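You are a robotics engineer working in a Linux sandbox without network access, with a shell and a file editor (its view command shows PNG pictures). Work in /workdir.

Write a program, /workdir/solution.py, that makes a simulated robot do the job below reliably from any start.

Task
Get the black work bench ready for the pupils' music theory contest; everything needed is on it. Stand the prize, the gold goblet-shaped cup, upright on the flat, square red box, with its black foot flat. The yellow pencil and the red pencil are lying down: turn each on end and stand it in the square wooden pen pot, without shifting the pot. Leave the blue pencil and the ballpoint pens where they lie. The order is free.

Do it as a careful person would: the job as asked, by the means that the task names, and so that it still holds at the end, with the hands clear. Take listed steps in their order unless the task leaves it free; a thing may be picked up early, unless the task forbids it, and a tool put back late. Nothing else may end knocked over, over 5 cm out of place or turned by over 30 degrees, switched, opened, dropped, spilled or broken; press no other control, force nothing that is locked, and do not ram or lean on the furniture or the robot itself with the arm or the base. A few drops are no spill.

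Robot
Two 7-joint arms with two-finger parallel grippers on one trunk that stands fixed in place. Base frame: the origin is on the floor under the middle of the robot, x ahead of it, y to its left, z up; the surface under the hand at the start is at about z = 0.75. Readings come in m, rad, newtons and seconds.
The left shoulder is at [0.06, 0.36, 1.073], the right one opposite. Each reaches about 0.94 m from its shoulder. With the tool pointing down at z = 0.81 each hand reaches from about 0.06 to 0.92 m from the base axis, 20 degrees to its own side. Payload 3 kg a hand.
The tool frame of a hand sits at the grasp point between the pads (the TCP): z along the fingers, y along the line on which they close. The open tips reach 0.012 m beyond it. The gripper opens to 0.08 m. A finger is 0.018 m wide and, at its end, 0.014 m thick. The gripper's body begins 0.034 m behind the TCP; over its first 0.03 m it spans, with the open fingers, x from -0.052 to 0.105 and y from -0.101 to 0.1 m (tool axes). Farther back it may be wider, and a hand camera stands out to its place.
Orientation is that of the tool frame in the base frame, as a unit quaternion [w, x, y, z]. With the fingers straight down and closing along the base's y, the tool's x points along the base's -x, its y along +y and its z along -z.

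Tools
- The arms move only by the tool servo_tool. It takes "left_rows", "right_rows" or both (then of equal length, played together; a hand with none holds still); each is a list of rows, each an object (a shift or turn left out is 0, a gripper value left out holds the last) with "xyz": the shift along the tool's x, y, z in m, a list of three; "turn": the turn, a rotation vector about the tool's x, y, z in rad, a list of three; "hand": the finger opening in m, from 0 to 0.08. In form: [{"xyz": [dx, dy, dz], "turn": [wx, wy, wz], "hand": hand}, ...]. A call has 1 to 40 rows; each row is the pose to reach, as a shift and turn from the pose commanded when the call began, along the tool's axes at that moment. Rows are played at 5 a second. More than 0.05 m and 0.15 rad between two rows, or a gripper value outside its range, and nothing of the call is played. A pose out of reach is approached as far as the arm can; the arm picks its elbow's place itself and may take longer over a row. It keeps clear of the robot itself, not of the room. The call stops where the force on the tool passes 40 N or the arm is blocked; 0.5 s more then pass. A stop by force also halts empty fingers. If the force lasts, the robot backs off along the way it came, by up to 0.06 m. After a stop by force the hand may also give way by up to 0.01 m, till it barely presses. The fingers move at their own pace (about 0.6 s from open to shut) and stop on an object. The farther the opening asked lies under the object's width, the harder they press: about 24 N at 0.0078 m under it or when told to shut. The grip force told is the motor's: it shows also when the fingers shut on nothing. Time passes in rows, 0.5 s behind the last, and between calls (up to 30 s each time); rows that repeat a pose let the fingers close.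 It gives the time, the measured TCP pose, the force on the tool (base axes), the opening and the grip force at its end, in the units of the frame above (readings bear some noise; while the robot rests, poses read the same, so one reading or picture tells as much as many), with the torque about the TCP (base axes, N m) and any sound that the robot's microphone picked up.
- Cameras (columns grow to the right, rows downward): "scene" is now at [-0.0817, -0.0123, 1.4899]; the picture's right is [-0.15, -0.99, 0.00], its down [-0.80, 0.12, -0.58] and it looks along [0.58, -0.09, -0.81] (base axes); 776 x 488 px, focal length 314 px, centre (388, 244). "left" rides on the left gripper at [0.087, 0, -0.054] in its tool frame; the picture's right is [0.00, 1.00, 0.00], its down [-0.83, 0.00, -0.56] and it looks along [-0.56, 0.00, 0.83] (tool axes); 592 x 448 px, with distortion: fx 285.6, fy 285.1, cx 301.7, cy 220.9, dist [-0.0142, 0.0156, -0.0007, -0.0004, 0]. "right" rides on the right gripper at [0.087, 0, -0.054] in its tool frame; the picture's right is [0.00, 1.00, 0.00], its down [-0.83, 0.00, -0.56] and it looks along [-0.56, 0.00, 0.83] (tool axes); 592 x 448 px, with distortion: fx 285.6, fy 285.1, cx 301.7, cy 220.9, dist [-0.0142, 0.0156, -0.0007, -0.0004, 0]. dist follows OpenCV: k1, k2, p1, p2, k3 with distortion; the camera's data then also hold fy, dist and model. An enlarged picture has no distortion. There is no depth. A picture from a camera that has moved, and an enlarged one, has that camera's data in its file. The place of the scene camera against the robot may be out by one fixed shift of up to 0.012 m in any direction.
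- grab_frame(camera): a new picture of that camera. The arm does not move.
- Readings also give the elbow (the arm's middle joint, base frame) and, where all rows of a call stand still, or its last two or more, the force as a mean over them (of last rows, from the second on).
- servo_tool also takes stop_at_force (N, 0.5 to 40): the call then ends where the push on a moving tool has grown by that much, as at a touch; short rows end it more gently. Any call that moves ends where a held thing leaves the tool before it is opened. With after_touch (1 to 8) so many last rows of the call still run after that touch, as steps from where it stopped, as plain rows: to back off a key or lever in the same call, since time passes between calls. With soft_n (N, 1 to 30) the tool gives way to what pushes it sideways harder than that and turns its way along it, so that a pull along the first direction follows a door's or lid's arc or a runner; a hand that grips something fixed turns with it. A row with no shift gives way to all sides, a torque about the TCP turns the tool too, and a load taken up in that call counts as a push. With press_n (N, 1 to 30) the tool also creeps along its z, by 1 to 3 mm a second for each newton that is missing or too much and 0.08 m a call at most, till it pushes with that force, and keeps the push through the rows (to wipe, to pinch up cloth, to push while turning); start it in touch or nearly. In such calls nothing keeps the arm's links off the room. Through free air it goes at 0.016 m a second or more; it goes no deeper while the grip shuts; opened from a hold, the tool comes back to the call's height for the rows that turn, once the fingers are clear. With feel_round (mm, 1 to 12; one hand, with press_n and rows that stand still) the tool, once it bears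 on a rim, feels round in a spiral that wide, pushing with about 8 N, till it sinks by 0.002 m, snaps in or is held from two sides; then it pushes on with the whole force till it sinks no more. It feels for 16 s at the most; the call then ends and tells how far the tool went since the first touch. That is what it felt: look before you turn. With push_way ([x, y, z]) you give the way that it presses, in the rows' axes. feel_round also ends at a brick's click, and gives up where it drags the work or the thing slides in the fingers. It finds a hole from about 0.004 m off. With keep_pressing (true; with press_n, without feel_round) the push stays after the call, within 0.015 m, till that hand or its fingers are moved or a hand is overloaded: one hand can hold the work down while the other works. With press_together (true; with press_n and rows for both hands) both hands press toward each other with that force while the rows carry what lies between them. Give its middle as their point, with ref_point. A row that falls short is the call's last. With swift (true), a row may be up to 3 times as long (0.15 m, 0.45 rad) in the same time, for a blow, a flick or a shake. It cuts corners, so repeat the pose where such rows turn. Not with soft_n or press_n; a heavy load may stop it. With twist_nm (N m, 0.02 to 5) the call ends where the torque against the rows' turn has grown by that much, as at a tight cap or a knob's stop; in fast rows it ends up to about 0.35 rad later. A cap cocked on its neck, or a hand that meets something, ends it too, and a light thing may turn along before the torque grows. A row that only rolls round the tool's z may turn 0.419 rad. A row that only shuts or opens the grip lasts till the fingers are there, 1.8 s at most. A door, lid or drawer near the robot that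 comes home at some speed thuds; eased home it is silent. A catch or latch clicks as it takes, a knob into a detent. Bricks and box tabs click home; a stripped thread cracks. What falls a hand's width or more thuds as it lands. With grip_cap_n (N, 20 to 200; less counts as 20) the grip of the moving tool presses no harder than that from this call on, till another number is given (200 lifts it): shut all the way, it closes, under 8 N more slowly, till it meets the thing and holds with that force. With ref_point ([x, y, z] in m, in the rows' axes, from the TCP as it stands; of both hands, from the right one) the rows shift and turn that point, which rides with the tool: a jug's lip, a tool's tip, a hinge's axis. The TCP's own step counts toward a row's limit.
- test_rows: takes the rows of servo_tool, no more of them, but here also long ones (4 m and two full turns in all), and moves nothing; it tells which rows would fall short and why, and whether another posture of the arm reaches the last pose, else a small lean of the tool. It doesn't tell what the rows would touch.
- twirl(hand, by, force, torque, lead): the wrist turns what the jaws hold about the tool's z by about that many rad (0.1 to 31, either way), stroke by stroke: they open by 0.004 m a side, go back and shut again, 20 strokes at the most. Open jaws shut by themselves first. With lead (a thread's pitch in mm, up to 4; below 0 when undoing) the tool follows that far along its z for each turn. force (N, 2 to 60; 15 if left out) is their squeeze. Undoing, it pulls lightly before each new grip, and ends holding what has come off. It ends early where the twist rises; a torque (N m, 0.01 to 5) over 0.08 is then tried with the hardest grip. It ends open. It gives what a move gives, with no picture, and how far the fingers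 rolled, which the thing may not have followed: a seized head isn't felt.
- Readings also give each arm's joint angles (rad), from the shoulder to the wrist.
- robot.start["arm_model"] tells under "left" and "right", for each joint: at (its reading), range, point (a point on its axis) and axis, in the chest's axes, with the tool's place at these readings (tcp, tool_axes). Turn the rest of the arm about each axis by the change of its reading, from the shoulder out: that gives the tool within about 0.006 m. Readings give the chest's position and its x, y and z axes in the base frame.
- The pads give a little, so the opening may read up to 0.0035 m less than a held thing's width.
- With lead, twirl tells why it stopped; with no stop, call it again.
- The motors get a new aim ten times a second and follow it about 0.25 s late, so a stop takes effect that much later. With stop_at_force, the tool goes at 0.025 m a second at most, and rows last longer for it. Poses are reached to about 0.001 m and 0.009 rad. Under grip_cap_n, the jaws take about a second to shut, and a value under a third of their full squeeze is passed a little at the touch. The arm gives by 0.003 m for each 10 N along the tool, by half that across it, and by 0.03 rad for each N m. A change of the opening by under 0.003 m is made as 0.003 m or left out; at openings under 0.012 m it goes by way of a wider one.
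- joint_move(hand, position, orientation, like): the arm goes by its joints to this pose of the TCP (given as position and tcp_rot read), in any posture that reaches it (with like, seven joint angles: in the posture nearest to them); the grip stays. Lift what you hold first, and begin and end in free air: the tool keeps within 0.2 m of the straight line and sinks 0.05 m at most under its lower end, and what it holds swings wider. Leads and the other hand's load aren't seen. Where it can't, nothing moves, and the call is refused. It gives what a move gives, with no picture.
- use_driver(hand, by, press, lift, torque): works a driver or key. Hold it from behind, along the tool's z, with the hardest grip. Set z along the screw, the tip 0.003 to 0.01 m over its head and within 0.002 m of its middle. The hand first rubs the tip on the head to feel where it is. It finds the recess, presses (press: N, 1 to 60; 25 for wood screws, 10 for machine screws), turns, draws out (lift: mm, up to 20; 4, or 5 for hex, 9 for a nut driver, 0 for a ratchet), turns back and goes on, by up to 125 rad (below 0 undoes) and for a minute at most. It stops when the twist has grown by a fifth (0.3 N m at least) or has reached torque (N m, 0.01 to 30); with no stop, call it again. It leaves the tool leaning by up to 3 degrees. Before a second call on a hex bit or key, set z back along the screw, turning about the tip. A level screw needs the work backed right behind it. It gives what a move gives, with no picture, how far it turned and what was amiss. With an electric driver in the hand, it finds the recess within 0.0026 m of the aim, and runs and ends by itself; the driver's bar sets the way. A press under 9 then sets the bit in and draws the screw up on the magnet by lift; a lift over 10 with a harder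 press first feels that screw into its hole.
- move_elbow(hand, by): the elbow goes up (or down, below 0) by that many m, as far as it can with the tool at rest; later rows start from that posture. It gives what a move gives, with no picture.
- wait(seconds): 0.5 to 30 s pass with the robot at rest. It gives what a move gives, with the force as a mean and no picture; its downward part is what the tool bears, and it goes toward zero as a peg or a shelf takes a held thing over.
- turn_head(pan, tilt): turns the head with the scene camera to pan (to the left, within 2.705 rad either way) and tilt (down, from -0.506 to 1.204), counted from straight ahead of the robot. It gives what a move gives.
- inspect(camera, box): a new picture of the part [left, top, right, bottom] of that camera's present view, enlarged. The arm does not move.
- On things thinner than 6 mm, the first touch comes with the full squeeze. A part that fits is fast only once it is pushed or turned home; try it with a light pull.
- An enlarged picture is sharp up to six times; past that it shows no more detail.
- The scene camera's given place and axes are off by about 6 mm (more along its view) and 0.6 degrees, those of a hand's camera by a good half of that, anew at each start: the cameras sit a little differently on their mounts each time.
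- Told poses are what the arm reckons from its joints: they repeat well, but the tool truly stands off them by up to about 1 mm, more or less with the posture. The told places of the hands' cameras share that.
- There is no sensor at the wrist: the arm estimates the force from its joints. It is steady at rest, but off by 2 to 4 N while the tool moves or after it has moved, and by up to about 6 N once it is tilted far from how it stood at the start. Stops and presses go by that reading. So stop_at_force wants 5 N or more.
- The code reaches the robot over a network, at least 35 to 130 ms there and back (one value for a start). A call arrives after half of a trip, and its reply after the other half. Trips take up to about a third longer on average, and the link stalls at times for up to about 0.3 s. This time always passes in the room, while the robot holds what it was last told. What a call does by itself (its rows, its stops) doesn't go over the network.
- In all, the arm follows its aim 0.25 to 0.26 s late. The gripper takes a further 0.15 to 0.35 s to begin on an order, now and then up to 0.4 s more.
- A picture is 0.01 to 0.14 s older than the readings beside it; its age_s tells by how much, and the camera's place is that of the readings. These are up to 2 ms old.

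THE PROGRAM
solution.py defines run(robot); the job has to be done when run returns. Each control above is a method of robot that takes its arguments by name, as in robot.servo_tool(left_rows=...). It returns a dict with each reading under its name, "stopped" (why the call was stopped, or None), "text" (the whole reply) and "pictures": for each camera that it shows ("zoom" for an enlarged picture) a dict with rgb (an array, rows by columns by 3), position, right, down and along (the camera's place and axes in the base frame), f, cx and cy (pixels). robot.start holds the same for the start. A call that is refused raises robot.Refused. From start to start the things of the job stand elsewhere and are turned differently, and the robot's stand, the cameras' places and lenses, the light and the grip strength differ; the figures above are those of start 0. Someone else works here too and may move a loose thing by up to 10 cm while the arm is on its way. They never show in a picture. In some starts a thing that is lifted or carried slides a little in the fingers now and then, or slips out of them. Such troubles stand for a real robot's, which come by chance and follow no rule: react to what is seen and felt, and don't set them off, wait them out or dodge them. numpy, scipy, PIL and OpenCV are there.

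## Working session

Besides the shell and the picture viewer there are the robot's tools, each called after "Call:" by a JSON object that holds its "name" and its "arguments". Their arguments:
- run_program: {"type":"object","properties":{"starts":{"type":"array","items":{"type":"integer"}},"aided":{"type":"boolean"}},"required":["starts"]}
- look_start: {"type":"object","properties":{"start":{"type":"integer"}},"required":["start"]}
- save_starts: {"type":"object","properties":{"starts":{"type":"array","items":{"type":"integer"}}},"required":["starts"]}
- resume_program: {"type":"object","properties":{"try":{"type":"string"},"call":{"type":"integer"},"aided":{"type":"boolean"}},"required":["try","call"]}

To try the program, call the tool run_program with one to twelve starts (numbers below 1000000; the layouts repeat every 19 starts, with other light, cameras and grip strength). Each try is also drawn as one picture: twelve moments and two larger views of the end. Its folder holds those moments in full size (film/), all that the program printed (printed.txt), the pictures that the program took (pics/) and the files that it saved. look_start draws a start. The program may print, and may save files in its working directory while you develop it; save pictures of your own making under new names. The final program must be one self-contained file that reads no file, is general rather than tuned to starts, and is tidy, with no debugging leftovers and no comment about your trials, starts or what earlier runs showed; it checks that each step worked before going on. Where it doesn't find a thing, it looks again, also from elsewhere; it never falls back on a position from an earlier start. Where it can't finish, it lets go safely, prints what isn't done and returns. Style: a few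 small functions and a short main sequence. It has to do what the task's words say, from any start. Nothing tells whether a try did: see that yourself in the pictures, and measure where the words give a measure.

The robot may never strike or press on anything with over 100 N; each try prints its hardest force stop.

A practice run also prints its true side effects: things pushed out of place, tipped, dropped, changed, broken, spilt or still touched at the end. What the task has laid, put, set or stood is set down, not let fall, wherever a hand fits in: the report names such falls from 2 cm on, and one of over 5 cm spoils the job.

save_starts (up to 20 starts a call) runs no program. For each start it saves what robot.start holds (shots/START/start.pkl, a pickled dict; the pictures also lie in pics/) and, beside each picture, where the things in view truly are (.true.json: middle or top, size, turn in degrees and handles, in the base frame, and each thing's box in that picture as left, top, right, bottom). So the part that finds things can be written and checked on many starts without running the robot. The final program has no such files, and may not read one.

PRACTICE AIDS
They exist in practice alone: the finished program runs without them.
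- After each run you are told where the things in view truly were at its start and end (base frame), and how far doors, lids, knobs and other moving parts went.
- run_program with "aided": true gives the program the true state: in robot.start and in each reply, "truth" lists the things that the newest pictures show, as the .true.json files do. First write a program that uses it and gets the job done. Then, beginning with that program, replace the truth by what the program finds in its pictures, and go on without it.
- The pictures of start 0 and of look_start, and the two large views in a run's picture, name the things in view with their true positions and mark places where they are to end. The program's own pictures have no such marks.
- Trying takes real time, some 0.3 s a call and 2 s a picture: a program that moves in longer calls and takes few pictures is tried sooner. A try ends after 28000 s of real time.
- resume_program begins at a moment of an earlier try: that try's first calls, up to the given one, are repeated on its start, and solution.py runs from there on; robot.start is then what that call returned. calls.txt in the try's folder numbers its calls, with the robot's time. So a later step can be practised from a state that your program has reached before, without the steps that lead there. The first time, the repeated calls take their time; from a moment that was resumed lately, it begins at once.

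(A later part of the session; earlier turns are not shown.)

Call:
{"name": "run_program", "arguments": {"starts": [11,2,4,7,10,12], "aided": true}}

```text
start 11: the program ran to its end; ended at 158 s after 78 calls; force stops 0; side effects: none; picture: runs/004_start11/film.png
truly, at the start (base frame, m): cup trophy middle [0.493, -0.056, 0.85], turned 22.0 degrees; medal box middle [0.52, -0.324, 0.767], turned -135.0 degrees; pencil middle [0.76, 0.202, 0.754], turned -6.0 degrees; pen pot top [0.59, 0.08, 0.755], turned 0.0 degrees; pencil middle [0.76, 0.167, 0.754], turned -2.0 degrees; pen pot middle [0.59, 0.08, 0.795], turned 0.0 degrees; battery tester test key middle [0.713, -0.17, 0.774], slid to -0.0 (shut 0.0, open 0.003); mobile phone home key middle [0.716, -0.307, 0.759], slid to -0.0 (shut 0.0, open 0.001); battery tester middle [0.748, -0.17, 0.761], turned -90.0 degrees; mobile phone middle [0.78, -0.3, 0.754], turned -84.0 degrees; label printer power key middle [0.724, -0.444, 0.776], slid to -0.0 (shut 0.0, open 0.003); battery tester bay spring middle [0.78, -0.145, 0.768], slid to -0.0 (shut 0.0, open 0.003); pencil middle [0.76, 0.132, 0.754], turned 2.0 degrees; label printer letter z key middle [0.749, -0.442, 0.776], slid to -0.0 (shut 0.0, open 0.003); label printer letter a key middle [0.767, -0.437, 0.776], slid to -0.0 (shut 0.0, open 0.003); label printer letter x key middle [0.749, -0.459, 0.776], slid to -0.0 (shut 0.0, open 0.003)
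truly, at the end (base frame, m): cup trophy middle [0.52, -0.326, 0.885], turned 22.0 degrees; medal box middle [0.52, -0.324, 0.767], turned -135.0 degrees; pencil middle [0.589, 0.194, 0.754], turned 36.0 degrees; pencil middle [0.61, 0.113, 0.835], turned -86.0 degrees; pen pot middle [0.59, 0.08, 0.795], turned 0.0 degrees; pencil middle [0.76, 0.132, 0.754], turned 2.0 degrees; air conditioner remote battery cover middle [0.704, -0.01, 0.78], turned to 0.0 degrees (shut 0.0, open 115.0); air conditioner remote cooler key middle [0.752, 0.006, 0.774], slid to -0.0 (shut 0.0, open 0.003); air conditioner remote warmer key middle [0.776, 0.006, 0.774], slid to -0.0 (shut 0.0, open 0.003); air conditioner remote timer key middle [0.752, -0.026, 0.774], slid to -0.0 (shut 0.0, open 0.003); air conditioner remote power key middle [0.8, 0.006, 0.774], slid to -0.0 (shut 0.0, open 0.003); air conditioner remote middle [0.77, -0.01, 0.761], turned -90.0 degrees; air conditioner remote swing key middle [0.776, -0.026, 0.774], slid to -0.0 (shut 0.0, open 0.003); battery tester test key middle [0.713, -0.17, 0.774], slid to -0.0 (shut 0.0, open 0.003); air conditioner remote mode key middle [0.8, -0.026, 0.774], slid to -0.0 (shut 0.0, open 0.003); pencil eraser middle [0.92, 0.17, 0.756], turned 20.0 degrees
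truly, parts that move: battery tester test key slides from 0 (shut) to 3 (open) mm: -0 at the start, -0 to -0 on the way, -0 at the end; mobile phone home key slides from 0 (shut) to 1 (open) mm: -0 at the start, -0 to -0 on the way, -0 at the end; label printer power key slides from 0 (shut) to 3 (open) mm: -0 at the start, -0 to -0 on the way, -0 at the end; battery tester bay spring slides from 0 (shut) to 3 (open) mm: -0 at the start, -0 to -0 on the way, -0 at the end; label printer letter z key slides from 0 (shut) to 3 (open) mm: -0 at the start, -0 to -0 on the way, -0 at the end; label printer letter a key slides from 0 (shut) to 3 (open) mm: -0 at the start, -0 to -0 on the way, -0 at the end; label printer letter x key slides from 0 (shut) to 3 (open) mm: -0 at the start, -0 to -0 on the way, -0 at the end; air conditioner remote battery cover turns from 0 (shut) to 115 (open) degrees: 0 at the start, 0 to 0 on the way, 0 at the end
.52, -0.324, 0.767] y-135 t0 penl[0.589, 0.194, 0.754] y36 t150 penl[0.76, 0.168, 0.874] y-2 t31 penl[0.76, 0.132, 0.754] y2 t30 pent[0.59, 0.08, 0.795] y0 t0
122.9 left turn [0.64 0.2  1.  ] err [ 0.3  0.1 -0.3] 0.47 stop  F [-0.6, 0.7, 1.4] w 0.0067 43.1 q [-0.812, 0.513, 0.885, 2.03, 1.016, 1.063, -2.231]
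   TRUTH left turned cupy[0.52, -0.326, 0.885] y22 t0 medx[0.52, -0.324, 0.767] y-135 t0 penl[0.589, 0.194, 0.754] y36 t150 penl[0.64, 0.188, 0.955] y-77 t91 pent[0.59, 0.08, 0.795] y0 t0 penl[0.76, 0.132, 0.754] y2 t30
   TRUTH right turned cupy[0.52, -0.326, 0.885] y22 t0 medx[0.52, -0.324, 0.767] y-135 t0 penl[0.589, 0.194, 0.754] y36 t150 penl[0.64, 0.188, 0.955] y-77 t91 pent[0.59, 0.08, 0.795] y0 t0 penl[0.76, 0.132, 0.754] y2 t30
124.7 left over [0.612 0.114 1.   ] err [ 0.  -0.3 -0.1] 0.36 stop  F [-0.9, 2.4, 1.1] w 0.0067 42.6 q [-0.726, 0.475, 0.969, 2.112, 1.148, 0.918, -2.25]
   TRUTH right over cupy[0.52, -0.326, 0.885] y22 t0 medx[0.52, -0.324, 0.767] y-135 t0 penl[0.589, 0.194, 0.754] y36 t150 penl[0.612, 0.102, 0.955] y-171 t90 pent[0.59, 0.08, 0.795] y0 t0 penl[0.76, 0.132, 0.754] y2 t30
127.0 left in [0.612 0.114 0.895] err [-0.3 -0.6 -0.1] 0.39 stop  F [-1.1, 1.1, 1.4] w 0.0067 43.0 q [-0.62, 0.719, 0.859, 2.077, 1.108, 0.794, -2.419]
131.2 left creep [0.6115 0.1136 0.8802] stop stopped in row 18 (left hand): the force on the tool changed by as much as  F [-1.3, -2.2, 3.6] w 0.0067 43.0 q [-0.606, 0.754, 0.845, 2.066, 1.103, 0.782, -2.44]
132.3 left  [0.6115 0.1206 0.8802] err [ 0.3 -0.1 -0.1] 0.56 stop  F [-0.9, 0.7, 2.0] w 0.0067 43.0 q [-0.641, 0.784, 0.848, 2.061, 1.117, 0.826, -2.463]
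134.1 left grip 0.03 stop  F [-1.0, 0.7, 2.1] w 0.0297 0.2 q [-0.641, 0.784, 0.848, 2.063, 1.117, 0.827, -2.463]
135.5 left back [0.6117 0.2007 0.9101] err [0.  0.4 0.1] 0.39 stop  F [-2.2, -1.2, 1.1] w 0.0297 0.0 q [-0.785, 0.675, 0.822, 2.094, 1.033, 0.998, -2.426]
137.1 left up [0.6117 0.2311 1.0102] err [ 0.   0.  -0.1] 0.39 stop  F [-0.9, 0.0, -0.3] w 0.0297 0.0 q [-0.918, 0.431, 0.895, 2.114, 1.065, 1.18, -2.292]
   TRUTH right done cupy[0.52, -0.326, 0.885] y22 t0 medx[0.52, -0.324, 0.767] y-135 t0 penl[0.589, 0.194, 0.754] y36 t150 penl[0.61, 0.113, 0.835] y-86 t98 pent[0.59, 0.08, 0.795] y0 t0 penl[0.76, 0.132, 0.754] y2 t30
   TRUTH right end cupy[0.52, -0.326, 0.885] y22 t0 medx[0.52, -0.324, 0.767] y-135 t0 penl[0.589, 0.194, 0.754] y36 t150 penl[0.61, 0.113, 0.835] y-86 t98 pent[0.59, 0.08, 0.795] y0 t0 penl[0.76, 0.132, 0.754] y2 t30

start 2: the program ran to its end; ended at 149 s after 78 calls; force stops 0; side effects: none; picture: runs/004_start2/film.png
truly, at the start (base frame, m): cup trophy middle [0.625, -0.112, 0.85], turned -175.0 degrees; medal box middle [0.455, -0.067, 0.767], turned 70.0 degrees; pencil middle [0.76, 0.152, 0.754], turned -6.0 degrees; pencil middle [0.76, 0.117, 0.754], turned -2.0 degrees; pen pot middle [0.59, 0.03, 0.795], turned 0.0 degrees; battery tester test key middle [0.713, -0.22, 0.774], slid to -0.0 (shut 0.0, open 0.003); battery tester middle [0.748, -0.22, 0.761], turned -90.0 degrees; air conditioner remote battery cover middle [0.704, -0.06, 0.78], turned to 0.0 degrees (shut 0.0, open 115.0); mobile phone home key middle [0.716, -0.357, 0.759], slid to -0.0 (shut 0.0, open 0.001); air conditioner remote timer key middle [0.752, -0.076, 0.774], slid to -0.0 (shut 0.0, open 0.003); pencil middle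 [0.76, 0.082, 0.754], turned 2.0 degrees; air conditioner remote cooler key middle [0.752, -0.044, 0.774], slid to -0.0 (shut 0.0, open 0.003); air conditioner remote swing key middle [0.776, -0.076, 0.774], slid to -0.0 (shut 0.0, open 0.003); mobile phone middle [0.78, -0.35, 0.754], turned -84.0 degrees; air conditioner remote middle [0.77, -0.06, 0.761], turned -90.0 degrees; air conditioner remote warmer key middle [0.776, -0.044, 0.774], slid to -0.0 (shut 0.0, open 0.003)
truly, at the end (base frame, m): cup trophy middle [0.455, -0.069, 0.885], turned -169.0 degrees; medal box middle [0.455, -0.067, 0.767], turned 70.0 degrees; pencil middle [0.557, 0.062, 0.834], turned -48.0 degrees; pencil middle [0.656, 0.056, 0.754], turned 103.0 degrees; pen pot middle [0.59, 0.03, 0.795], turned 0.0 degrees; pencil middle [0.76, 0.082, 0.754], turned 2.0 degrees; air conditioner remote battery cover middle [0.704, -0.06, 0.78], turned to 0.0 degrees (shut 0.0, open 115.0); air conditioner remote cooler key middle [0.752, -0.044, 0.774], slid to -0.0 (shut 0.0, open 0.003); air conditioner remote warmer key middle [0.776, -0.044, 0.774], slid to -0.0 (shut 0.0, open 0.003); air conditioner remote power key middle [0.8, -0.044, 0.774], slid to -0.0 (shut 0.0, open 0.003); air conditioner remote timer key middle [0.752, -0.076, 0.774], slid to -0.0 (shut 0.0, open 0.003); air conditioner remote middle [0.77, -0.06, 0.761], turned -90.0 degrees; air conditioner remote swing key middle [0.776, -0.076, 0.774], slid to -0.0 (shut 0.0, open 0.003); air conditioner remote mode key middle [0.8, -0.076, 0.774], slid to -0.0 (shut 0.0, open 0.003); pencil eraser middle [0.92, 0.12, 0.756], turned 20.0 degrees; battery tester test key middle [0.713, -0.22, 0.774], slid to -0.0 (shut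 0.0, open 0.003)
truly, parts that move: battery tester test key slides from 0 (shut) to 3 (open) mm: -0 at the start, -0 to -0 on the way, -0 at the end; air conditioner remote battery cover turns from 0 (shut) to 115 (open) degrees: 0 at the start, 0 to 0 on the way, 0 at the end; mobile phone home key slides from 0 (shut) to 1 (open) mm: -0 at the start, -0 to -0 on the way, -0 at the end; air conditioner remote timer key slides from 0 (shut) to 3 (open) mm: -0 at the start, -0 to -0 on the way, -0 at the end; air conditioner remote cooler key slides from 0 (shut) to 3 (open) mm: -0 at the start, -0 to -0 on the way, -0 at the end; air conditioner remote swing key slides from 0 (shut) to 3 (open) mm: -0 at the start, -0 to -0 on the way, -0 at the end; air conditioner remote warmer key slides from 0 (shut) to 3 (open) mm: -0 at the start, -0 to -0 on the way, -0 at the end; air conditioner remote power key slides from 0 (shut) to 3 (open) mm: -0 at the start, -0 to -0 on the way, -0 at the end
t  [0.715  0.1186 0.88  ] err [ 0.2  1.  -0.1] 0.4 stop  F [-1.9, -1.3, 0.5] w 0.0258 0.1 q [-0.061, 0.639, 0.436, 1.833, -0.775, 0.483, -2.262]
   TRUTH left pencil cupy[0.455, -0.069, 0.885] y-169 t0 medx[0.455, -0.067, 0.767] y70 t0 penl[0.557, 0.062, 0.834] y-48 t102 penl[0.76, 0.117, 0.754] y-2 t30 penl[0.76, 0.082, 0.754] y2 t30 pent[0.59, 0.03, 0.795] y0 t0
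115.6 left  [0.715  0.1186 0.775 ] err [-0.4  0.2  0. ] 0.17 stop  F [-0.7, -0.9, 0.5] w 0.0258 0.1 q [0.044, 0.845, 0.297, 1.744, -0.916, 0.354, -2.138]
   TRUTH left pencil2 cupy[0.455, -0.069, 0.885] y-169 t0 medx[0.455, -0.067, 0.767] y70 t0 penl[0.557, 0.062, 0.834] y-48 t102 penl[0.76, 0.117, 0.754] y-2 t30 penl[0.76, 0.082, 0.754] y2 t30 pent[0.59, 0.03, 0.795] y0 t0
119.0 left creep [0.7153 0.1186 0.7644] stop stopped in row 13 (left hand): the force on the tool changed by as much as  F [-0.5, -1.3, 1.8] w 0.0258 0.2 q [0.054, 0.867, 0.284, 1.73, -0.925, 0.344, -2.128]
120.0 left up [0.7153 0.1186 0.7659] err [-0.2  0.1 -0.3] 0.17 stop  F [-0.5, -1.2, 0.9] w 0.0258 0.1 q [0.052, 0.866, 0.286, 1.73, -0.925, 0.346, -2.128]
121.6 left grip 0.0 stop  F [-0.6, -1.4, 0.7] w 0.0068 40.1 q [0.052, 0.866, 0.286, 1.73, -0.925, 0.346, -2.128]
123.2 left lift [0.7151 0.1187 0.8855] err [-1.1  0.9  0.8] 0.12 stop  F [-0.7, -0.2, 0.7] w 0.0068 39.7 q [-0.075, 0.627, 0.456, 1.836, -0.764, 0.497, -2.281]
   TRUTH left held cupy[0.455, -0.069, 0.885] y-169 t0 medx[0.455, -0.067, 0.767] y70 t0 penl[0.557, 0.062, 0.834] y-48 t102 penl[0.759, 0.118, 0.874] y-2 t30 penl[0.76, 0.082, 0.754] y2 t30 pent[0.59, 0.03, 0.795] y0 t0
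127.8 left turn [0.64 0.15 1.  ] err [  8.7  -3.5 -13.8] 14.56 stop stopped in row 21 (left hand): the held thing left the tool; the commanded  F [-2.4, -0.3, 0.3] w 0.0 30.8 q [-0.641, 0.595, 0.862, 1.894, 0.724, 1.026, -2.061]
   TRUTH left turned cupy[0.455, -0.069, 0.885] y-169 t0 medx[0.455, -0.067, 0.767] y70 t0 penl[0.557, 0.062, 0.834] y-48 t102 penl[0.654, 0.056, 0.754] y103 t56 pent[0.59, 0.03, 0.795] y0 t0 penl[0.76, 0.082, 0.754] y2 t30
   TRUTH right turned cupy[0.455, -0.069, 0.885] y-169 t0 medx[0.455, -0.067, 0.767] y70 t0 penl[0.557, 0.062, 0.834] y-48 t102 penl[0.655, 0.056, 0.754] y103 t42 pent[0.59, 0.03, 0.795] y0 t0 penl[0.76, 0.082, 0.754] y2 t30
   TRUTH right end cupy[0.455, -0.069, 0.885] y-169 t0 medx[0.455, -0.067, 0.767] y70 t0 penl[0.557, 0.062, 0.834] y-48 t102 penl[0.656, 0.056, 0.754] y103 t30 pent[0.59, 0.03, 0.795] y0 t0 penl[0.76, 0.082, 0.754] y2 t30

start 4: the program ran to its end; ended at 158 s after 78 calls; force stops 0; side effects: none; picture: runs/004_start4/film.png
truly, at the start (base frame, m): cup trophy middle [0.652, -0.22, 0.85], turned -108.0 degrees; medal box middle [0.491, -0.254, 0.767], turned -3.0 degrees; pencil middle [0.81, 0.252, 0.754], turned -6.0 degrees; pencil middle [0.81, 0.217, 0.754], turned -2.0 degrees; pen pot middle [0.64, 0.13, 0.795], turned 0.0 degrees; battery tester test key middle [0.763, -0.12, 0.774], slid to -0.0 (shut 0.0, open 0.003); mobile phone home key middle [0.766, -0.257, 0.759], slid to -0.0 (shut 0.0, open 0.001); battery tester middle [0.798, -0.12, 0.761], turned -90.0 degrees
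truly, at the end (base frame, m): cup trophy middle [0.49, -0.254, 0.885], turned -108.0 degrees; medal box middle [0.491, -0.254, 0.767], turned -3.0 degrees; pencil middle [0.612, 0.115, 0.819], turned 75.0 degrees; pencil middle [0.662, 0.163, 0.835], turned -87.0 degrees; pen pot middle [0.64, 0.13, 0.795], turned 0.0 degrees; pencil middle [0.81, 0.182, 0.754], turned 2.0 degrees; air conditioner remote battery cover middle [0.754, 0.04, 0.78], turned to 0.0 degrees (shut 0.0, open 115.0); air conditioner remote cooler key middle [0.802, 0.056, 0.774], slid to -0.0 (shut 0.0, open 0.003); air conditioner remote warmer key middle [0.826, 0.056, 0.774], slid to -0.0 (shut 0.0, open 0.003); air conditioner remote timer key middle [0.802, 0.024, 0.774], slid to -0.0 (shut 0.0, open 0.003); air conditioner remote power key middle [0.85, 0.056, 0.774], slid to -0.0 (shut 0.0, open 0.003); air conditioner remote middle [0.82, 0.04, 0.761], turned -90.0 degrees; air conditioner remote swing key middle [0.826, 0.024, 0.774], slid to -0.0 (shut 0.0, open 0.003); battery tester test key middle [0.763, -0.12, 0.774], slid to -0.0 (shut 0.0, open 0.003); air conditioner remote mode key middle [0.85, 0.024, 0.774], slid to -0.0 (shut 0.0, open 0.003); pencil eraser middle [0.97, 0.22, 0.756], turned 20.0 degrees
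truly, parts that move: battery tester test key slides from 0 (shut) to 3 (open) mm: -0 at the start, -0 to -0 on the way, -0 at the end; mobile phone home key slides from 0 (shut) to 1 (open) mm: -0 at the start, -0 to -0 on the way, -0 at the end; air conditioner remote battery cover turns from 0 (shut) to 115 (open) degrees: 0 at the start, 0 to 0 on the way, 0 at the end; air conditioner remote cooler key slides from 0 (shut) to 3 (open) mm: -0 at the start, -0 to -0 on the way, -0 at the end; air conditioner remote warmer key slides from 0 (shut) to 3 (open) mm: -0 at the start, -0 to -0 on the way, -0 at the end; air conditioner remote power key slides from 0 (shut) to 3 (open) mm: -0 at the start, -0 to -0 on the way, -0 at the end; air conditioner remote timer key slides from 0 (shut) to 3 (open) mm: -0 at the start, -0 to -0 on the way, -0 at the end; air conditioner remote swing key slides from 0 (shut) to 3 (open) mm: -0 at the start, -0 to -0 on the way, -0 at the end
 medx[0.491, -0.254, 0.767] y-3 t0 penl[0.612, 0.115, 0.819] y75 t57 penl[0.811, 0.217, 0.874] y-3 t30 penl[0.81, 0.182, 0.754] y2 t30 pent[0.64, 0.13, 0.795] y0 t0
122.8 left turn [0.69 0.25 1.  ] err [0.9 0.  0.5] 0.18 stop  F [0.3, 1.2, -0.2] w 0.0068 43.2 q [-0.688, 0.597, 0.689, 1.813, 0.944, 1.189, -2.169]
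   TRUTH left turned cupy[0.49, -0.254, 0.885] y-108 t0 medx[0.491, -0.254, 0.767] y-3 t0 penl[0.612, 0.115, 0.819] y75 t57 penl[0.691, 0.238, 0.955] y-31 t90 pent[0.64, 0.13, 0.795] y0 t0 penl[0.81, 0.182, 0.754] y2 t30
   TRUTH right turned cupy[0.49, -0.254, 0.885] y-108 t0 medx[0.491, -0.254, 0.767] y-3 t0 penl[0.612, 0.115, 0.819] y75 t57 penl[0.691, 0.238, 0.955] y-32 t90 pent[0.64, 0.13, 0.795] y0 t0 penl[0.81, 0.182, 0.754] y2 t30
124.7 left over [0.662 0.164 1.   ] err [-0.7 -0.5  0. ] 0.13 stop  F [-0.7, 1.6, -0.1] w 0.0068 42.8 q [-0.625, 0.527, 0.77, 1.948, 1.068, 1.044, -2.204]
   TRUTH right over cupy[0.49, -0.254, 0.885] y-108 t0 medx[0.491, -0.254, 0.767] y-3 t0 penl[0.612, 0.115, 0.819] y75 t57 penl[0.662, 0.151, 0.954] y-24 t90 pent[0.64, 0.13, 0.795] y0 t0 penl[0.81, 0.182, 0.754] y2 t30
127.2 left in [0.662 0.164 0.895] err [ 0.6  0.7 -0.4] 0.12 stop  F [-0.4, 2.0, 1.4] w 0.0068 43.1 q [-0.557, 0.747, 0.7, 1.908, 1.03, 0.948, -2.346]
131.4 left creep [0.6632 0.1645 0.8805] stop stopped in row 18 (left hand): the force on the tool changed by as much as  F [0.3, 1.5, 2.0] w 0.0068 43.2 q [-0.548, 0.78, 0.689, 1.895, 1.023, 0.937, -2.361]
132.6 left  [0.6632 0.1715 0.8805] err [-0.8  0.5  0.1] 0.17 stop  F [0.6, 0.4, 0.9] w 0.0068 42.7 q [-0.581, 0.81, 0.698, 1.885, 1.035, 0.986, -2.391]
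134.2 left grip 0.03 stop  F [0.7, 0.4, 0.9] w 0.0298 0.1 q [-0.581, 0.81, 0.698, 1.885, 1.035, 0.986, -2.391]
135.6 left back [0.6626 0.2521 0.9105] err [ 0.   0.  -0.1] 0.13 stop  F [1.2, 1.2, 0.4] w 0.0298 0.1 q [-0.696, 0.73, 0.661, 1.888, 0.969, 1.136, -2.354]
137.2 left up [0.6626 0.2821 1.0104] err [-0.1 -0.8  0.1] 0.41 stop  F [-0.2, 1.9, 0.6] w 0.0298 0.1 q [-0.787, 0.534, 0.698, 1.895, 0.983, 1.281, -2.229]
   TRUTH right done cupy[0.49, -0.254, 0.885] y-108 t0 medx[0.491, -0.254, 0.767] y-3 t0 penl[0.612, 0.115, 0.819] y75 t57 penl[0.662, 0.163, 0.835] y-87 t97 pent[0.64, 0.13, 0.795] y0 t0 penl[0.81, 0.182, 0.754] y2 t30
   TRUTH right end cupy[0.49, -0.254, 0.885] y-108 t0 medx[0.491, -0.254, 0.767] y-3 t0 penl[0.612, 0.115, 0.819] y75 t57 penl[0.662, 0.163, 0.835] y-87 t97 pent[0.64, 0.13, 0.795] y0 t0 penl[0.81, 0.182, 0.754] y2 t30

start 7: the program ran to its end; ended at 147 s after 76 calls; force stops 0; side effects: trophy tipped; picture: runs/004_start7/film.png
truly, at the start (base frame, m): cup trophy middle [0.422, -0.07, 0.85], turned -131.0 degrees; medal box middle [0.584, -0.435, 0.767], turned -167.0 degrees; pencil middle [0.71, 0.152, 0.754], turned -6.0 degrees; pen pot top [0.54, 0.03, 0.755], turned 0.0 degrees; pencil middle [0.71, 0.117, 0.754], turned -2.0 degrees; pen pot middle [0.54, 0.03, 0.795], turned 0.0 degrees; pencil middle [0.71, 0.082, 0.754], turned 2.0 degrees; mobile phone home key middle [0.666, -0.357, 0.759], slid to -0.0 (shut 0.0, open 0.001); battery tester test key middle [0.663, -0.22, 0.774], slid to -0.0 (shut 0.0, open 0.003); label printer power key middle [0.674, -0.494, 0.776], slid to -0.0 (shut 0.0, open 0.003); battery tester middle [0.698, -0.22, 0.761], turned -90.0 degrees; label printer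 letter z key middle [0.699, -0.492, 0.776], slid to -0.0 (shut 0.0, open 0.003); mobile phone middle [0.73, -0.35, 0.754], turned -84.0 degrees; label printer letter a key middle [0.717, -0.487, 0.776], slid to -0.0 (shut 0.0, open 0.003); label printer letter x key middle [0.699, -0.509, 0.776], slid to -0.0 (shut 0.0, open 0.003); label printer letter q key middle [0.735, -0.482, 0.776], slid to -0.0 (shut 0.0, open 0.003)
truly, at the end (base frame, m): cup trophy middle [0.493, -0.006, 0.845], turned -143.0 degrees; medal box middle [0.584, -0.435, 0.767], turned -167.0 degrees; pencil middle [0.518, 0.089, 0.821], turned 89.0 degrees; pencil middle [0.563, 0.054, 0.835], turned 62.0 degrees; pen pot middle [0.541, 0.03, 0.795], turned 0.0 degrees; pencil middle [0.71, 0.082, 0.754], turned 2.0 degrees; air conditioner remote battery cover middle [0.654, -0.06, 0.78], turned to 0.0 degrees (shut 0.0, open 115.0); air conditioner remote cooler key middle [0.702, -0.044, 0.774], slid to -0.0 (shut 0.0, open 0.003); air conditioner remote warmer key middle [0.726, -0.044, 0.774], slid to -0.0 (shut 0.0, open 0.003); air conditioner remote timer key middle [0.702, -0.076, 0.774], slid to -0.0 (shut 0.0, open 0.003); air conditioner remote power key middle [0.75, -0.044, 0.774], slid to -0.0 (shut 0.0, open 0.003); air conditioner remote middle [0.72, -0.06, 0.761], turned -90.0 degrees; air conditioner remote swing key middle [0.726, -0.076, 0.774], slid to -0.0 (shut 0.0, open 0.003); battery tester test key middle [0.663, -0.22, 0.774], slid to -0.0 (shut 0.0, open 0.003); air conditioner remote mode key middle [0.75, -0.076, 0.774], slid to -0.0 (shut 0.0, open 0.003); pencil eraser middle [0.87, 0.12, 0.756], turned 20.0 degrees
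truly, parts that move: mobile phone home key slides from 0 (shut) to 1 (open) mm: -0 at the start, -0 to -0 on the way, -0 at the end; battery tester test key slides from 0 (shut) to 3 (open) mm: -0 at the start, -0 to -0 on the way, -0 at the end; label printer power key slides from 0 (shut) to 3 (open) mm: -0 at the start, -0 to -0 on the way, -0 at the end; label printer letter z key slides from 0 (shut) to 3 (open) mm: -0 at the start, -0 to -0 on the way, -0 at the end; label printer letter a key slides from 0 (shut) to 3 (open) mm: -0 at the start, -0 to -0 on the way, -0 at the end; label printer letter x key slides from 0 (shut) to 3 (open) mm: -0 at the start, -0 to -0 on the way, -0 at the end; label printer letter q key slides from 0 (shut) to 3 (open) mm: -0 at the start, -0 to -0 on the way, -0 at the end; air conditioner remote battery cover turns from 0 (shut) to 115 (open) degrees: 0 at the start, 0 to 0 on the way, 0 at the end
penl[0.518, 0.089, 0.821] y89 t77 penl[0.709, 0.117, 0.874] y-2 t30 penl[0.71, 0.082, 0.754] y2 t30 pent[0.541, 0.03, 0.795] y0 t0
111.7 left turn [0.591 0.15  1.   ] err [ 0.7  1.1 -1. ] 0.87 stop  F [0.1, -1.5, -0.5] w 0.007 22.2 q [-0.958, 0.497, 1.129, 2.197, 1.068, 0.929, -2.267]
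   TRUTH left turned cupy[0.493, -0.006, 0.845] y-142 t50 medx[0.584, -0.435, 0.767] y-167 t0 penl[0.518, 0.089, 0.821] y89 t77 penl[0.592, 0.139, 0.954] y-57 t90 pent[0.541, 0.03, 0.795] y0 t0 penl[0.71, 0.082, 0.754] y2 t30
   TRUTH right turned cupy[0.493, -0.006, 0.845] y-142 t50 medx[0.584, -0.435, 0.767] y-167 t0 penl[0.518, 0.089, 0.821] y89 t77 penl[0.592, 0.139, 0.954] y-57 t90 pent[0.541, 0.03, 0.795] y0 t0 penl[0.71, 0.082, 0.754] y2 t30
113.4 left over [0.563 0.064 1.   ] err [-0.4 -0.7  0.3] 0.26 stop  F [0.0, -1.6, 0.7] w 0.007 21.7 q [-0.841, 0.492, 1.216, 2.243, 1.23, 0.75, -2.295]
   TRUTH right over cupy[0.493, -0.006, 0.845] y-142 t50 medx[0.584, -0.435, 0.767] y-167 t0 penl[0.518, 0.089, 0.821] y89 t77 penl[0.563, 0.051, 0.955] y111 t90 pent[0.541, 0.03, 0.795] y0 t0 penl[0.71, 0.082, 0.754] y2 t30
115.8 left in [0.563 0.064 0.895] err [ 0.2  0.5 -0.3] 0.26 stop  F [-0.4, -1.4, 1.1] w 0.007 21.8 q [-0.675, 0.756, 1.031, 2.201, 1.196, 0.621, -2.487]
120.1 left creep [0.563  0.0641 0.8799] stop stopped in row 18 (left hand): the force on the tool changed by as much as  F [-1.0, -0.5, 0.9] w 0.007 21.6 q [-0.656, 0.791, 1.009, 2.189, 1.19, 0.607, -2.51]
121.3 left  [0.563  0.0711 0.8799] err [0.4 0.7 0.1] 0.27 stop  F [-0.9, -1.1, 0.0] w 0.007 21.8 q [-0.693, 0.824, 1.007, 2.187, 1.185, 0.661, -2.543]
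122.8 left grip 0.03 stop  F [-0.9, -1.1, 0.0] w 0.0301 0.1 q [-0.693, 0.824, 1.007, 2.187, 1.185, 0.661, -2.543]
124.4 left back [0.5634 0.1519 0.91  ] err [-1.1  0.1 -0.2] 0.35 stop  F [0.2, -0.7, 0.5] w 0.0301 0.0 q [-0.885, 0.677, 1.014, 2.264, 1.105, 0.834, -2.489]
126.0 left up [0.5623 0.182  1.0098] err [ 1.1  0.1 -0.5] 0.29 stop  F [-0.3, -0.2, 0.3] w 0.0301 0.0 q [-1.115, 0.391, 1.182, 2.292, 1.147, 1.063, -2.332]
   TRUTH right done cupy[0.493, -0.006, 0.845] y-143 t50 medx[0.584, -0.435, 0.767] y-167 t0 penl[0.518, 0.089, 0.821] y89 t77 penl[0.563, 0.054, 0.835] y62 t90 pent[0.541, 0.03, 0.795] y0 t0 penl[0.71, 0.082, 0.754] y2 t30
   TRUTH right end cupy[0.493, -0.006, 0.845] y-143 t50 medx[0.584, -0.435, 0.767] y-167 t0 penl[0.518, 0.089, 0.821] y89 t77 penl[0.563, 0.054, 0.835] y62 t90 pent[0.541, 0.03, 0.795] y0 t0 penl[0.71, 0.082, 0.754] y2 t30

start 10: the program ran to its end; ended at 160 s after 78 calls; force stops 0; side effects: none; picture: runs/004_start10/film.png
truly, at the start (base frame, m): cup trophy middle [0.533, 0.126, 0.85], turned -44.0 degrees; medal box middle [0.556, -0.116, 0.767], turned -71.0 degrees; pencil middle [0.81, 0.252, 0.754], turned -6.0 degrees; pencil middle [0.81, 0.217, 0.754], turned -2.0 degrees; battery tester test key middle [0.763, -0.12, 0.774], slid to -0.0 (shut 0.0, open 0.003); pen pot middle [0.64, 0.13, 0.795], turned 0.0 degrees; air conditioner remote battery cover middle [0.754, 0.04, 0.78], turned to 0.0 degrees (shut 0.0, open 115.0); battery tester middle [0.798, -0.12, 0.761], turned -90.0 degrees; mobile phone home key middle [0.766, -0.257, 0.759], slid to -0.0 (shut 0.0, open 0.001); battery tester bay spring middle [0.83, -0.095, 0.768], slid to -0.0 (shut 0.0, open 0.003); air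 conditioner remote timer key middle [0.802, 0.024, 0.774], slid to -0.0 (shut 0.0, open 0.003); air conditioner remote cooler key middle [0.802, 0.056, 0.774], slid to -0.0 (shut 0.0, open 0.003); air conditioner remote swing key middle [0.826, 0.024, 0.774], slid to -0.0 (shut 0.0, open 0.003); air conditioner remote middle [0.82, 0.04, 0.761], turned -90.0 degrees; air conditioner remote warmer key middle [0.826, 0.056, 0.774], slid to -0.0 (shut 0.0, open 0.003); mobile phone middle [0.83, -0.25, 0.754], turned -84.0 degrees
truly, at the end (base frame, m): cup trophy middle [0.556, -0.116, 0.885], turned -44.0 degrees; medal box middle [0.556, -0.116, 0.767], turned -71.0 degrees; pencil middle [0.619, 0.163, 0.835], turned -92.0 degrees; pencil middle [0.661, 0.163, 0.835], turned -86.0 degrees; pen pot middle [0.64, 0.13, 0.795], turned 0.0 degrees; pencil middle [0.81, 0.182, 0.754], turned 2.0 degrees; air conditioner remote battery cover middle [0.754, 0.04, 0.78], turned to 0.0 degrees (shut 0.0, open 115.0); air conditioner remote cooler key middle [0.802, 0.056, 0.774], slid to -0.0 (shut 0.0, open 0.003); air conditioner remote warmer key middle [0.826, 0.056, 0.774], slid to -0.0 (shut 0.0, open 0.003); air conditioner remote timer key middle [0.802, 0.024, 0.774], slid to -0.0 (shut 0.0, open 0.003); air conditioner remote power key middle [0.85, 0.056, 0.774], slid to -0.0 (shut 0.0, open 0.003); air conditioner remote middle [0.82, 0.04, 0.761], turned -90.0 degrees; air conditioner remote swing key middle [0.826, 0.024, 0.774], slid to -0.0 (shut 0.0, open 0.003); battery tester test key middle [0.763, -0.12, 0.774], slid to -0.0 (shut 0.0, open 0.003); air conditioner remote mode key middle [0.85, 0.024, 0.774], slid to -0.0 (shut 0.0, open 0.003);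 pencil eraser middle [0.97, 0.22, 0.756], turned 20.0 degrees
truly, parts that move: battery tester test key slides from 0 (shut) to 3 (open) mm: -0 at the start, -0 to -0 on the way, -0 at the end; air conditioner remote battery cover turns from 0 (shut) to 115 (open) degrees: 0 at the start, 0 to 0 on the way, 0 at the end; mobile phone home key slides from 0 (shut) to 1 (open) mm: -0 at the start, -0 to -0 on the way, -0 at the end; battery tester bay spring slides from 0 (shut) to 3 (open) mm: -0 at the start, -0 to -0 on the way, -0 at the end; air conditioner remote timer key slides from 0 (shut) to 3 (open) mm: -0 at the start, -0 to -0 on the way, -0 at the end; air conditioner remote cooler key slides from 0 (shut) to 3 (open) mm: -0 at the start, -0 to -0 on the way, -0 at the end; air conditioner remote swing key slides from 0 (shut) to 3 (open) mm: -0 at the start, -0 to -0 on the way, -0 at the end; air conditioner remote warmer key slides from 0 (shut) to 3 (open) mm: -0 at the start, -0 to -0 on the way, -0 at the end
116, 0.767] y-71 t0 penl[0.619, 0.163, 0.835] y-92 t97 penl[0.809, 0.217, 0.874] y-1 t30 penl[0.81, 0.182, 0.754] y2 t30 pent[0.64, 0.13, 0.795] y0 t0
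125.0 left turn [0.69 0.25 1.  ] err [ 0.2 -0.6  0.3] 0.31 stop  F [2.4, 0.9, -2.8] w 0.0068 43.5 q [-0.693, 0.595, 0.695, 1.82, 0.946, 1.183, -2.171]
   TRUTH left turned cupy[0.556, -0.116, 0.885] y-44 t0 medx[0.556, -0.116, 0.767] y-71 t0 penl[0.619, 0.163, 0.835] y-92 t97 penl[0.69, 0.237, 0.956] y163 t90 pent[0.64, 0.13, 0.795] y0 t0 penl[0.81, 0.182, 0.754] y2 t30
   TRUTH right turned cupy[0.556, -0.116, 0.885] y-44 t0 medx[0.556, -0.116, 0.767] y-71 t0 penl[0.619, 0.163, 0.835] y-92 t97 penl[0.69, 0.237, 0.956] y163 t90 pent[0.64, 0.13, 0.795] y0 t0 penl[0.81, 0.182, 0.754] y2 t30
126.6 left over [0.662 0.164 1.   ] err [-0.2 -0.3 -0.1] 0.29 stop  F [0.9, 1.5, -2.1] w 0.0068 44.1 q [-0.628, 0.532, 0.771, 1.944, 1.059, 1.049, -2.203]
   TRUTH right over cupy[0.556, -0.116, 0.885] y-44 t0 medx[0.556, -0.116, 0.767] y-71 t0 penl[0.619, 0.163, 0.835] y-92 t97 penl[0.661, 0.151, 0.955] y169 t90 pent[0.64, 0.13, 0.795] y0 t0 penl[0.81, 0.182, 0.754] y2 t30
128.9 left in [0.662 0.164 0.895] err [ 0.2 -0.1 -0.6] 0.26 stop  F [1.8, 0.7, -1.2] w 0.0068 43.5 q [-0.56, 0.747, 0.703, 1.911, 1.031, 0.939, -2.346]
133.4 left creep [0.6622 0.1638 0.8793] stop stopped in row 19 (left hand): the force on the tool changed by as much as  F [1.4, -0.4, -1.6] w 0.0068 43.3 q [-0.55, 0.78, 0.695, 1.901, 1.026, 0.929, -2.365]
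134.6 left  [0.6622 0.1708 0.8793] err [-0.1  0.1 -0.2] 0.24 stop  F [3.4, -0.9, -0.6] w 0.0068 43.8 q [-0.581, 0.813, 0.7, 1.887, 1.033, 0.983, -2.395]
136.2 left grip 0.03 stop  F [3.4, -0.7, -0.7] w 0.0297 0.1 q [-0.581, 0.813, 0.7, 1.887, 1.033, 0.983, -2.395]
137.8 left back [0.6621 0.251  0.9091] err [0.2 0.3 0.4] 0.14 stop  F [0.8, -1.4, -1.3] w 0.0297 0.0 q [-0.698, 0.733, 0.665, 1.89, 0.967, 1.131, -2.356]
139.6 left up [0.6623 0.2813 1.0095] err [-0.8 -0.5  0.1] 0.31 stop  F [1.9, 1.5, -2.2] w 0.0297 0.1 q [-0.792, 0.536, 0.705, 1.902, 0.988, 1.276, -2.236]
   TRUTH right done cupy[0.556, -0.116, 0.885] y-44 t0 medx[0.556, -0.116, 0.767] y-71 t0 penl[0.619, 0.163, 0.835] y-92 t97 penl[0.661, 0.163, 0.835] y-86 t98 pent[0.64, 0.13, 0.795] y0 t0 penl[0.81, 0.182, 0.754] y2 t30
   TRUTH right end cupy[0.556, -0.116, 0.885] y-44 t0 medx[0.556, -0.116, 0.767] y-71 t0 penl[0.619, 0.163, 0.835] y-92 t97 penl[0.661, 0.163, 0.835] y-86 t98 pent[0.64, 0.13, 0.795] y0 t0 penl[0.81, 0.182, 0.754] y2 t30

start 12: the program ran to its end; ended at 167 s after 87 calls; force stops 0; side effects: none; picture: runs/004_start12/film.png
truly, at the start (base frame, m): cup trophy middle [0.519, -0.112, 0.85], turned -153.0 degrees; medal box middle [0.64, -0.319, 0.767], turned -131.0 degrees; pencil middle [0.81, 0.152, 0.754], turned -6.0 degrees; pen pot top [0.64, 0.03, 0.755], turned 0.0 degrees; pencil middle [0.81, 0.117, 0.754], turned -2.0 degrees; pen pot middle [0.64, 0.03, 0.795], turned 0.0 degrees; mobile phone home key middle [0.766, -0.357, 0.759], slid to -0.0 (shut 0.0, open 0.001); battery tester test key middle [0.763, -0.22, 0.774], slid to -0.0 (shut 0.0, open 0.003); label printer power key middle [0.774, -0.494, 0.776], slid to -0.0 (shut 0.0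, open 0.003); label printer letter z key middle [0.799, -0.492, 0.776], slid to -0.0 (shut 0.0, open 0.003); label printer letter x key middle [0.799, -0.509, 0.776], slid to -0.0 (shut 0.0, open 0.003); label printer clear key middle [0.774, -0.54, 0.776], slid to -0.0 (shut 0.0, open 0.003); label printer letter a key middle [0.817, -0.487, 0.776], slid to -0.0 (shut 0.0, open 0.003); mobile phone middle [0.83, -0.35, 0.754], turned -84.0 degrees; battery tester middle [0.798, -0.22, 0.761], turned -90.0 degrees; label printer letter c key middle [0.799, -0.526, 0.776], slid to -0.0 (shut 0.0, open 0.003)
truly, at the end (base frame, m): cup trophy middle [0.64, -0.319, 0.885], turned -153.0 degrees; medal box middle [0.64, -0.319, 0.767], turned -131.0 degrees; pencil middle [0.864, 0.165, 0.754], turned -6.0 degrees; pencil middle [0.66, 0.063, 0.835], turned -89.0 degrees; pen pot middle [0.64, 0.03, 0.795], turned 0.0 degrees; pencil middle [0.81, 0.082, 0.754], turned 2.0 degrees; air conditioner remote battery cover middle [0.754, -0.06, 0.78], turned to 0.0 degrees (shut 0.0, open 115.0); air conditioner remote cooler key middle [0.802, -0.044, 0.774], slid to -0.0 (shut 0.0, open 0.003); air conditioner remote warmer key middle [0.826, -0.044, 0.774], slid to -0.0 (shut 0.0, open 0.003); air conditioner remote timer key middle [0.802, -0.076, 0.774], slid to -0.0 (shut 0.0, open 0.003); air conditioner remote power key middle [0.85, -0.044, 0.774], slid to -0.0 (shut 0.0, open 0.003); air conditioner remote middle [0.82, -0.06, 0.761], turned -90.0 degrees; air conditioner remote swing key middle [0.826, -0.076, 0.774], slid to -0.0 (shut 0.0, open 0.003); battery tester test key middle [0.763, -0.22, 0.774], slid to -0.0 (shut 0.0, open 0.003); air conditioner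 remote mode key middle [0.85, -0.076, 0.774], slid to -0.0 (shut 0.0, open 0.003); pencil eraser middle [0.97, 0.12, 0.756], turned 20.0 degrees
truly, parts that move: mobile phone home key slides from 0 (shut) to 1 (open) mm: -0 at the start, -0 to -0 on the way, -0 at the end; battery tester test key slides from 0 (shut) to 3 (open) mm: -0 at the start, -0 to -0 on the way, -0 at the end; label printer power key slides from 0 (shut) to 3 (open) mm: -0 at the start, -0 to -0 on the way, -0 at the end; label printer letter z key slides from 0 (shut) to 3 (open) mm: -0 at the start, -0 to -0 on the way, -0 at the end; label printer letter x key slides from 0 (shut) to 3 (open) mm: -0 at the start, -0 to -0 on the way, -0 at the end; label printer clear key slides from 0 (shut) to 3 (open) mm: -0 at the start, -0 to -0 on the way, -0 at the end; label printer letter a key slides from 0 (shut) to 3 (open) mm: -0 at the start, -0 to -0 on the way, -0 at the end; label printer letter c key slides from 0 (shut) to 3 (open) mm: -0 at the start, -0 to -0 on the way, -0 at the end
 medx[0.64, -0.319, 0.767] y-131 t0 penl[0.864, 0.165, 0.754] y-6 t30 penl[0.81, 0.117, 0.873] y-2 t30 penl[0.81, 0.082, 0.754] y2 t30 pent[0.64, 0.03, 0.795] y0 t0
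132.8 left turn [0.69 0.15 1.  ] err [-0.5 -0.9 -0.1] 0.68 stop  F [0.0, 1.9, -0.9] w 0.0069 30.8 q [-0.668, 0.672, 0.89, 1.848, 0.918, 0.949, -2.112]
   TRUTH left turned cupy[0.64, -0.319, 0.885] y-153 t0 medx[0.64, -0.319, 0.767] y-131 t0 penl[0.864, 0.165, 0.754] y-6 t30 penl[0.69, 0.137, 0.953] y81 t90 pent[0.64, 0.03, 0.795] y0 t0 penl[0.81, 0.082, 0.754] y2 t30
   TRUTH right turned cupy[0.64, -0.319, 0.885] y-153 t0 medx[0.64, -0.319, 0.767] y-131 t0 penl[0.864, 0.165, 0.754] y-6 t30 penl[0.69, 0.137, 0.954] y80 t90 pent[0.64, 0.03, 0.795] y0 t0 penl[0.81, 0.082, 0.754] y2 t30
134.4 left over [0.662 0.064 1.   ] err [1.  0.2 0.6] 0.15 stop  F [0.6, 4.0, -0.8] w 0.0069 30.9 q [-0.578, 0.67, 0.96, 1.904, 1.014, 0.799, -2.128]
   TRUTH right over cupy[0.64, -0.319, 0.885] y-153 t0 medx[0.64, -0.319, 0.767] y-131 t0 penl[0.864, 0.165, 0.754] y-6 t30 penl[0.663, 0.051, 0.954] y-139 t90 pent[0.64, 0.03, 0.795] y0 t0 penl[0.81, 0.082, 0.754] y2 t30
136.9 left in [0.662 0.064 0.895] err [-1.2 -0.7  0. ] 0.45 stop  F [-0.2, 1.8, 1.3] w 0.0069 31.0 q [-0.504, 0.878, 0.88, 1.874, 0.997, 0.71, -2.279]
140.9 left creep [0.6614 0.0634 0.8814] stop stopped in row 17 (left hand): the force on the tool changed by as much as  F [0.6, 1.7, 2.0] w 0.0069 30.8 q [-0.496, 0.908, 0.867, 1.862, 0.991, 0.703, -2.297]
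142.1 left  [0.6614 0.0704 0.8814] err [ 0.   0.2 -0.5] 0.2 stop  F [1.2, 1.9, 0.7] w 0.0069 31.2 q [-0.529, 0.937, 0.88, 1.857, 0.998, 0.745, -2.334]
143.6 left grip 0.03 stop  F [1.3, 2.0, 0.7] w 0.0299 0.1 q [-0.529, 0.937, 0.88, 1.857, 0.998, 0.745, -2.334]
145.0 left back [0.6615 0.1505 0.9109] err [-0.1  0.3 -0.4] 0.35 stop  F [-0.6, 1.0, -1.2] w 0.0299 0.0 q [-0.686, 0.831, 0.871, 1.922, 0.955, 0.89, -2.307]
146.6 left up [0.6614 0.1808 1.0105] err [-0.2  0.5  0.8] 0.45 stop  F [0.8, 2.6, -1.0] w 0.0299 0.1 q [-0.819, 0.613, 0.953, 1.957, 0.976, 1.025, -2.183]
   TRUTH right done cupy[0.64, -0.319, 0.885] y-153 t0 medx[0.64, -0.319, 0.767] y-131 t0 penl[0.864, 0.165, 0.754] y-6 t30 penl[0.66, 0.063, 0.835] y-89 t98 pent[0.64, 0.03, 0.795] y0 t0 penl[0.81, 0.082, 0.754] y2 t30
   TRUTH right end cupy[0.64, -0.319, 0.885] y-153 t0 medx[0.64, -0.319, 0.767] y-131 t0 penl[0.864, 0.165, 0.754] y-6 t30 penl[0.66, 0.063, 0.835] y-89 t98 pent[0.64, 0.03, 0.795] y0 t0 penl[0.81, 0.082, 0.754] y2 t30
```

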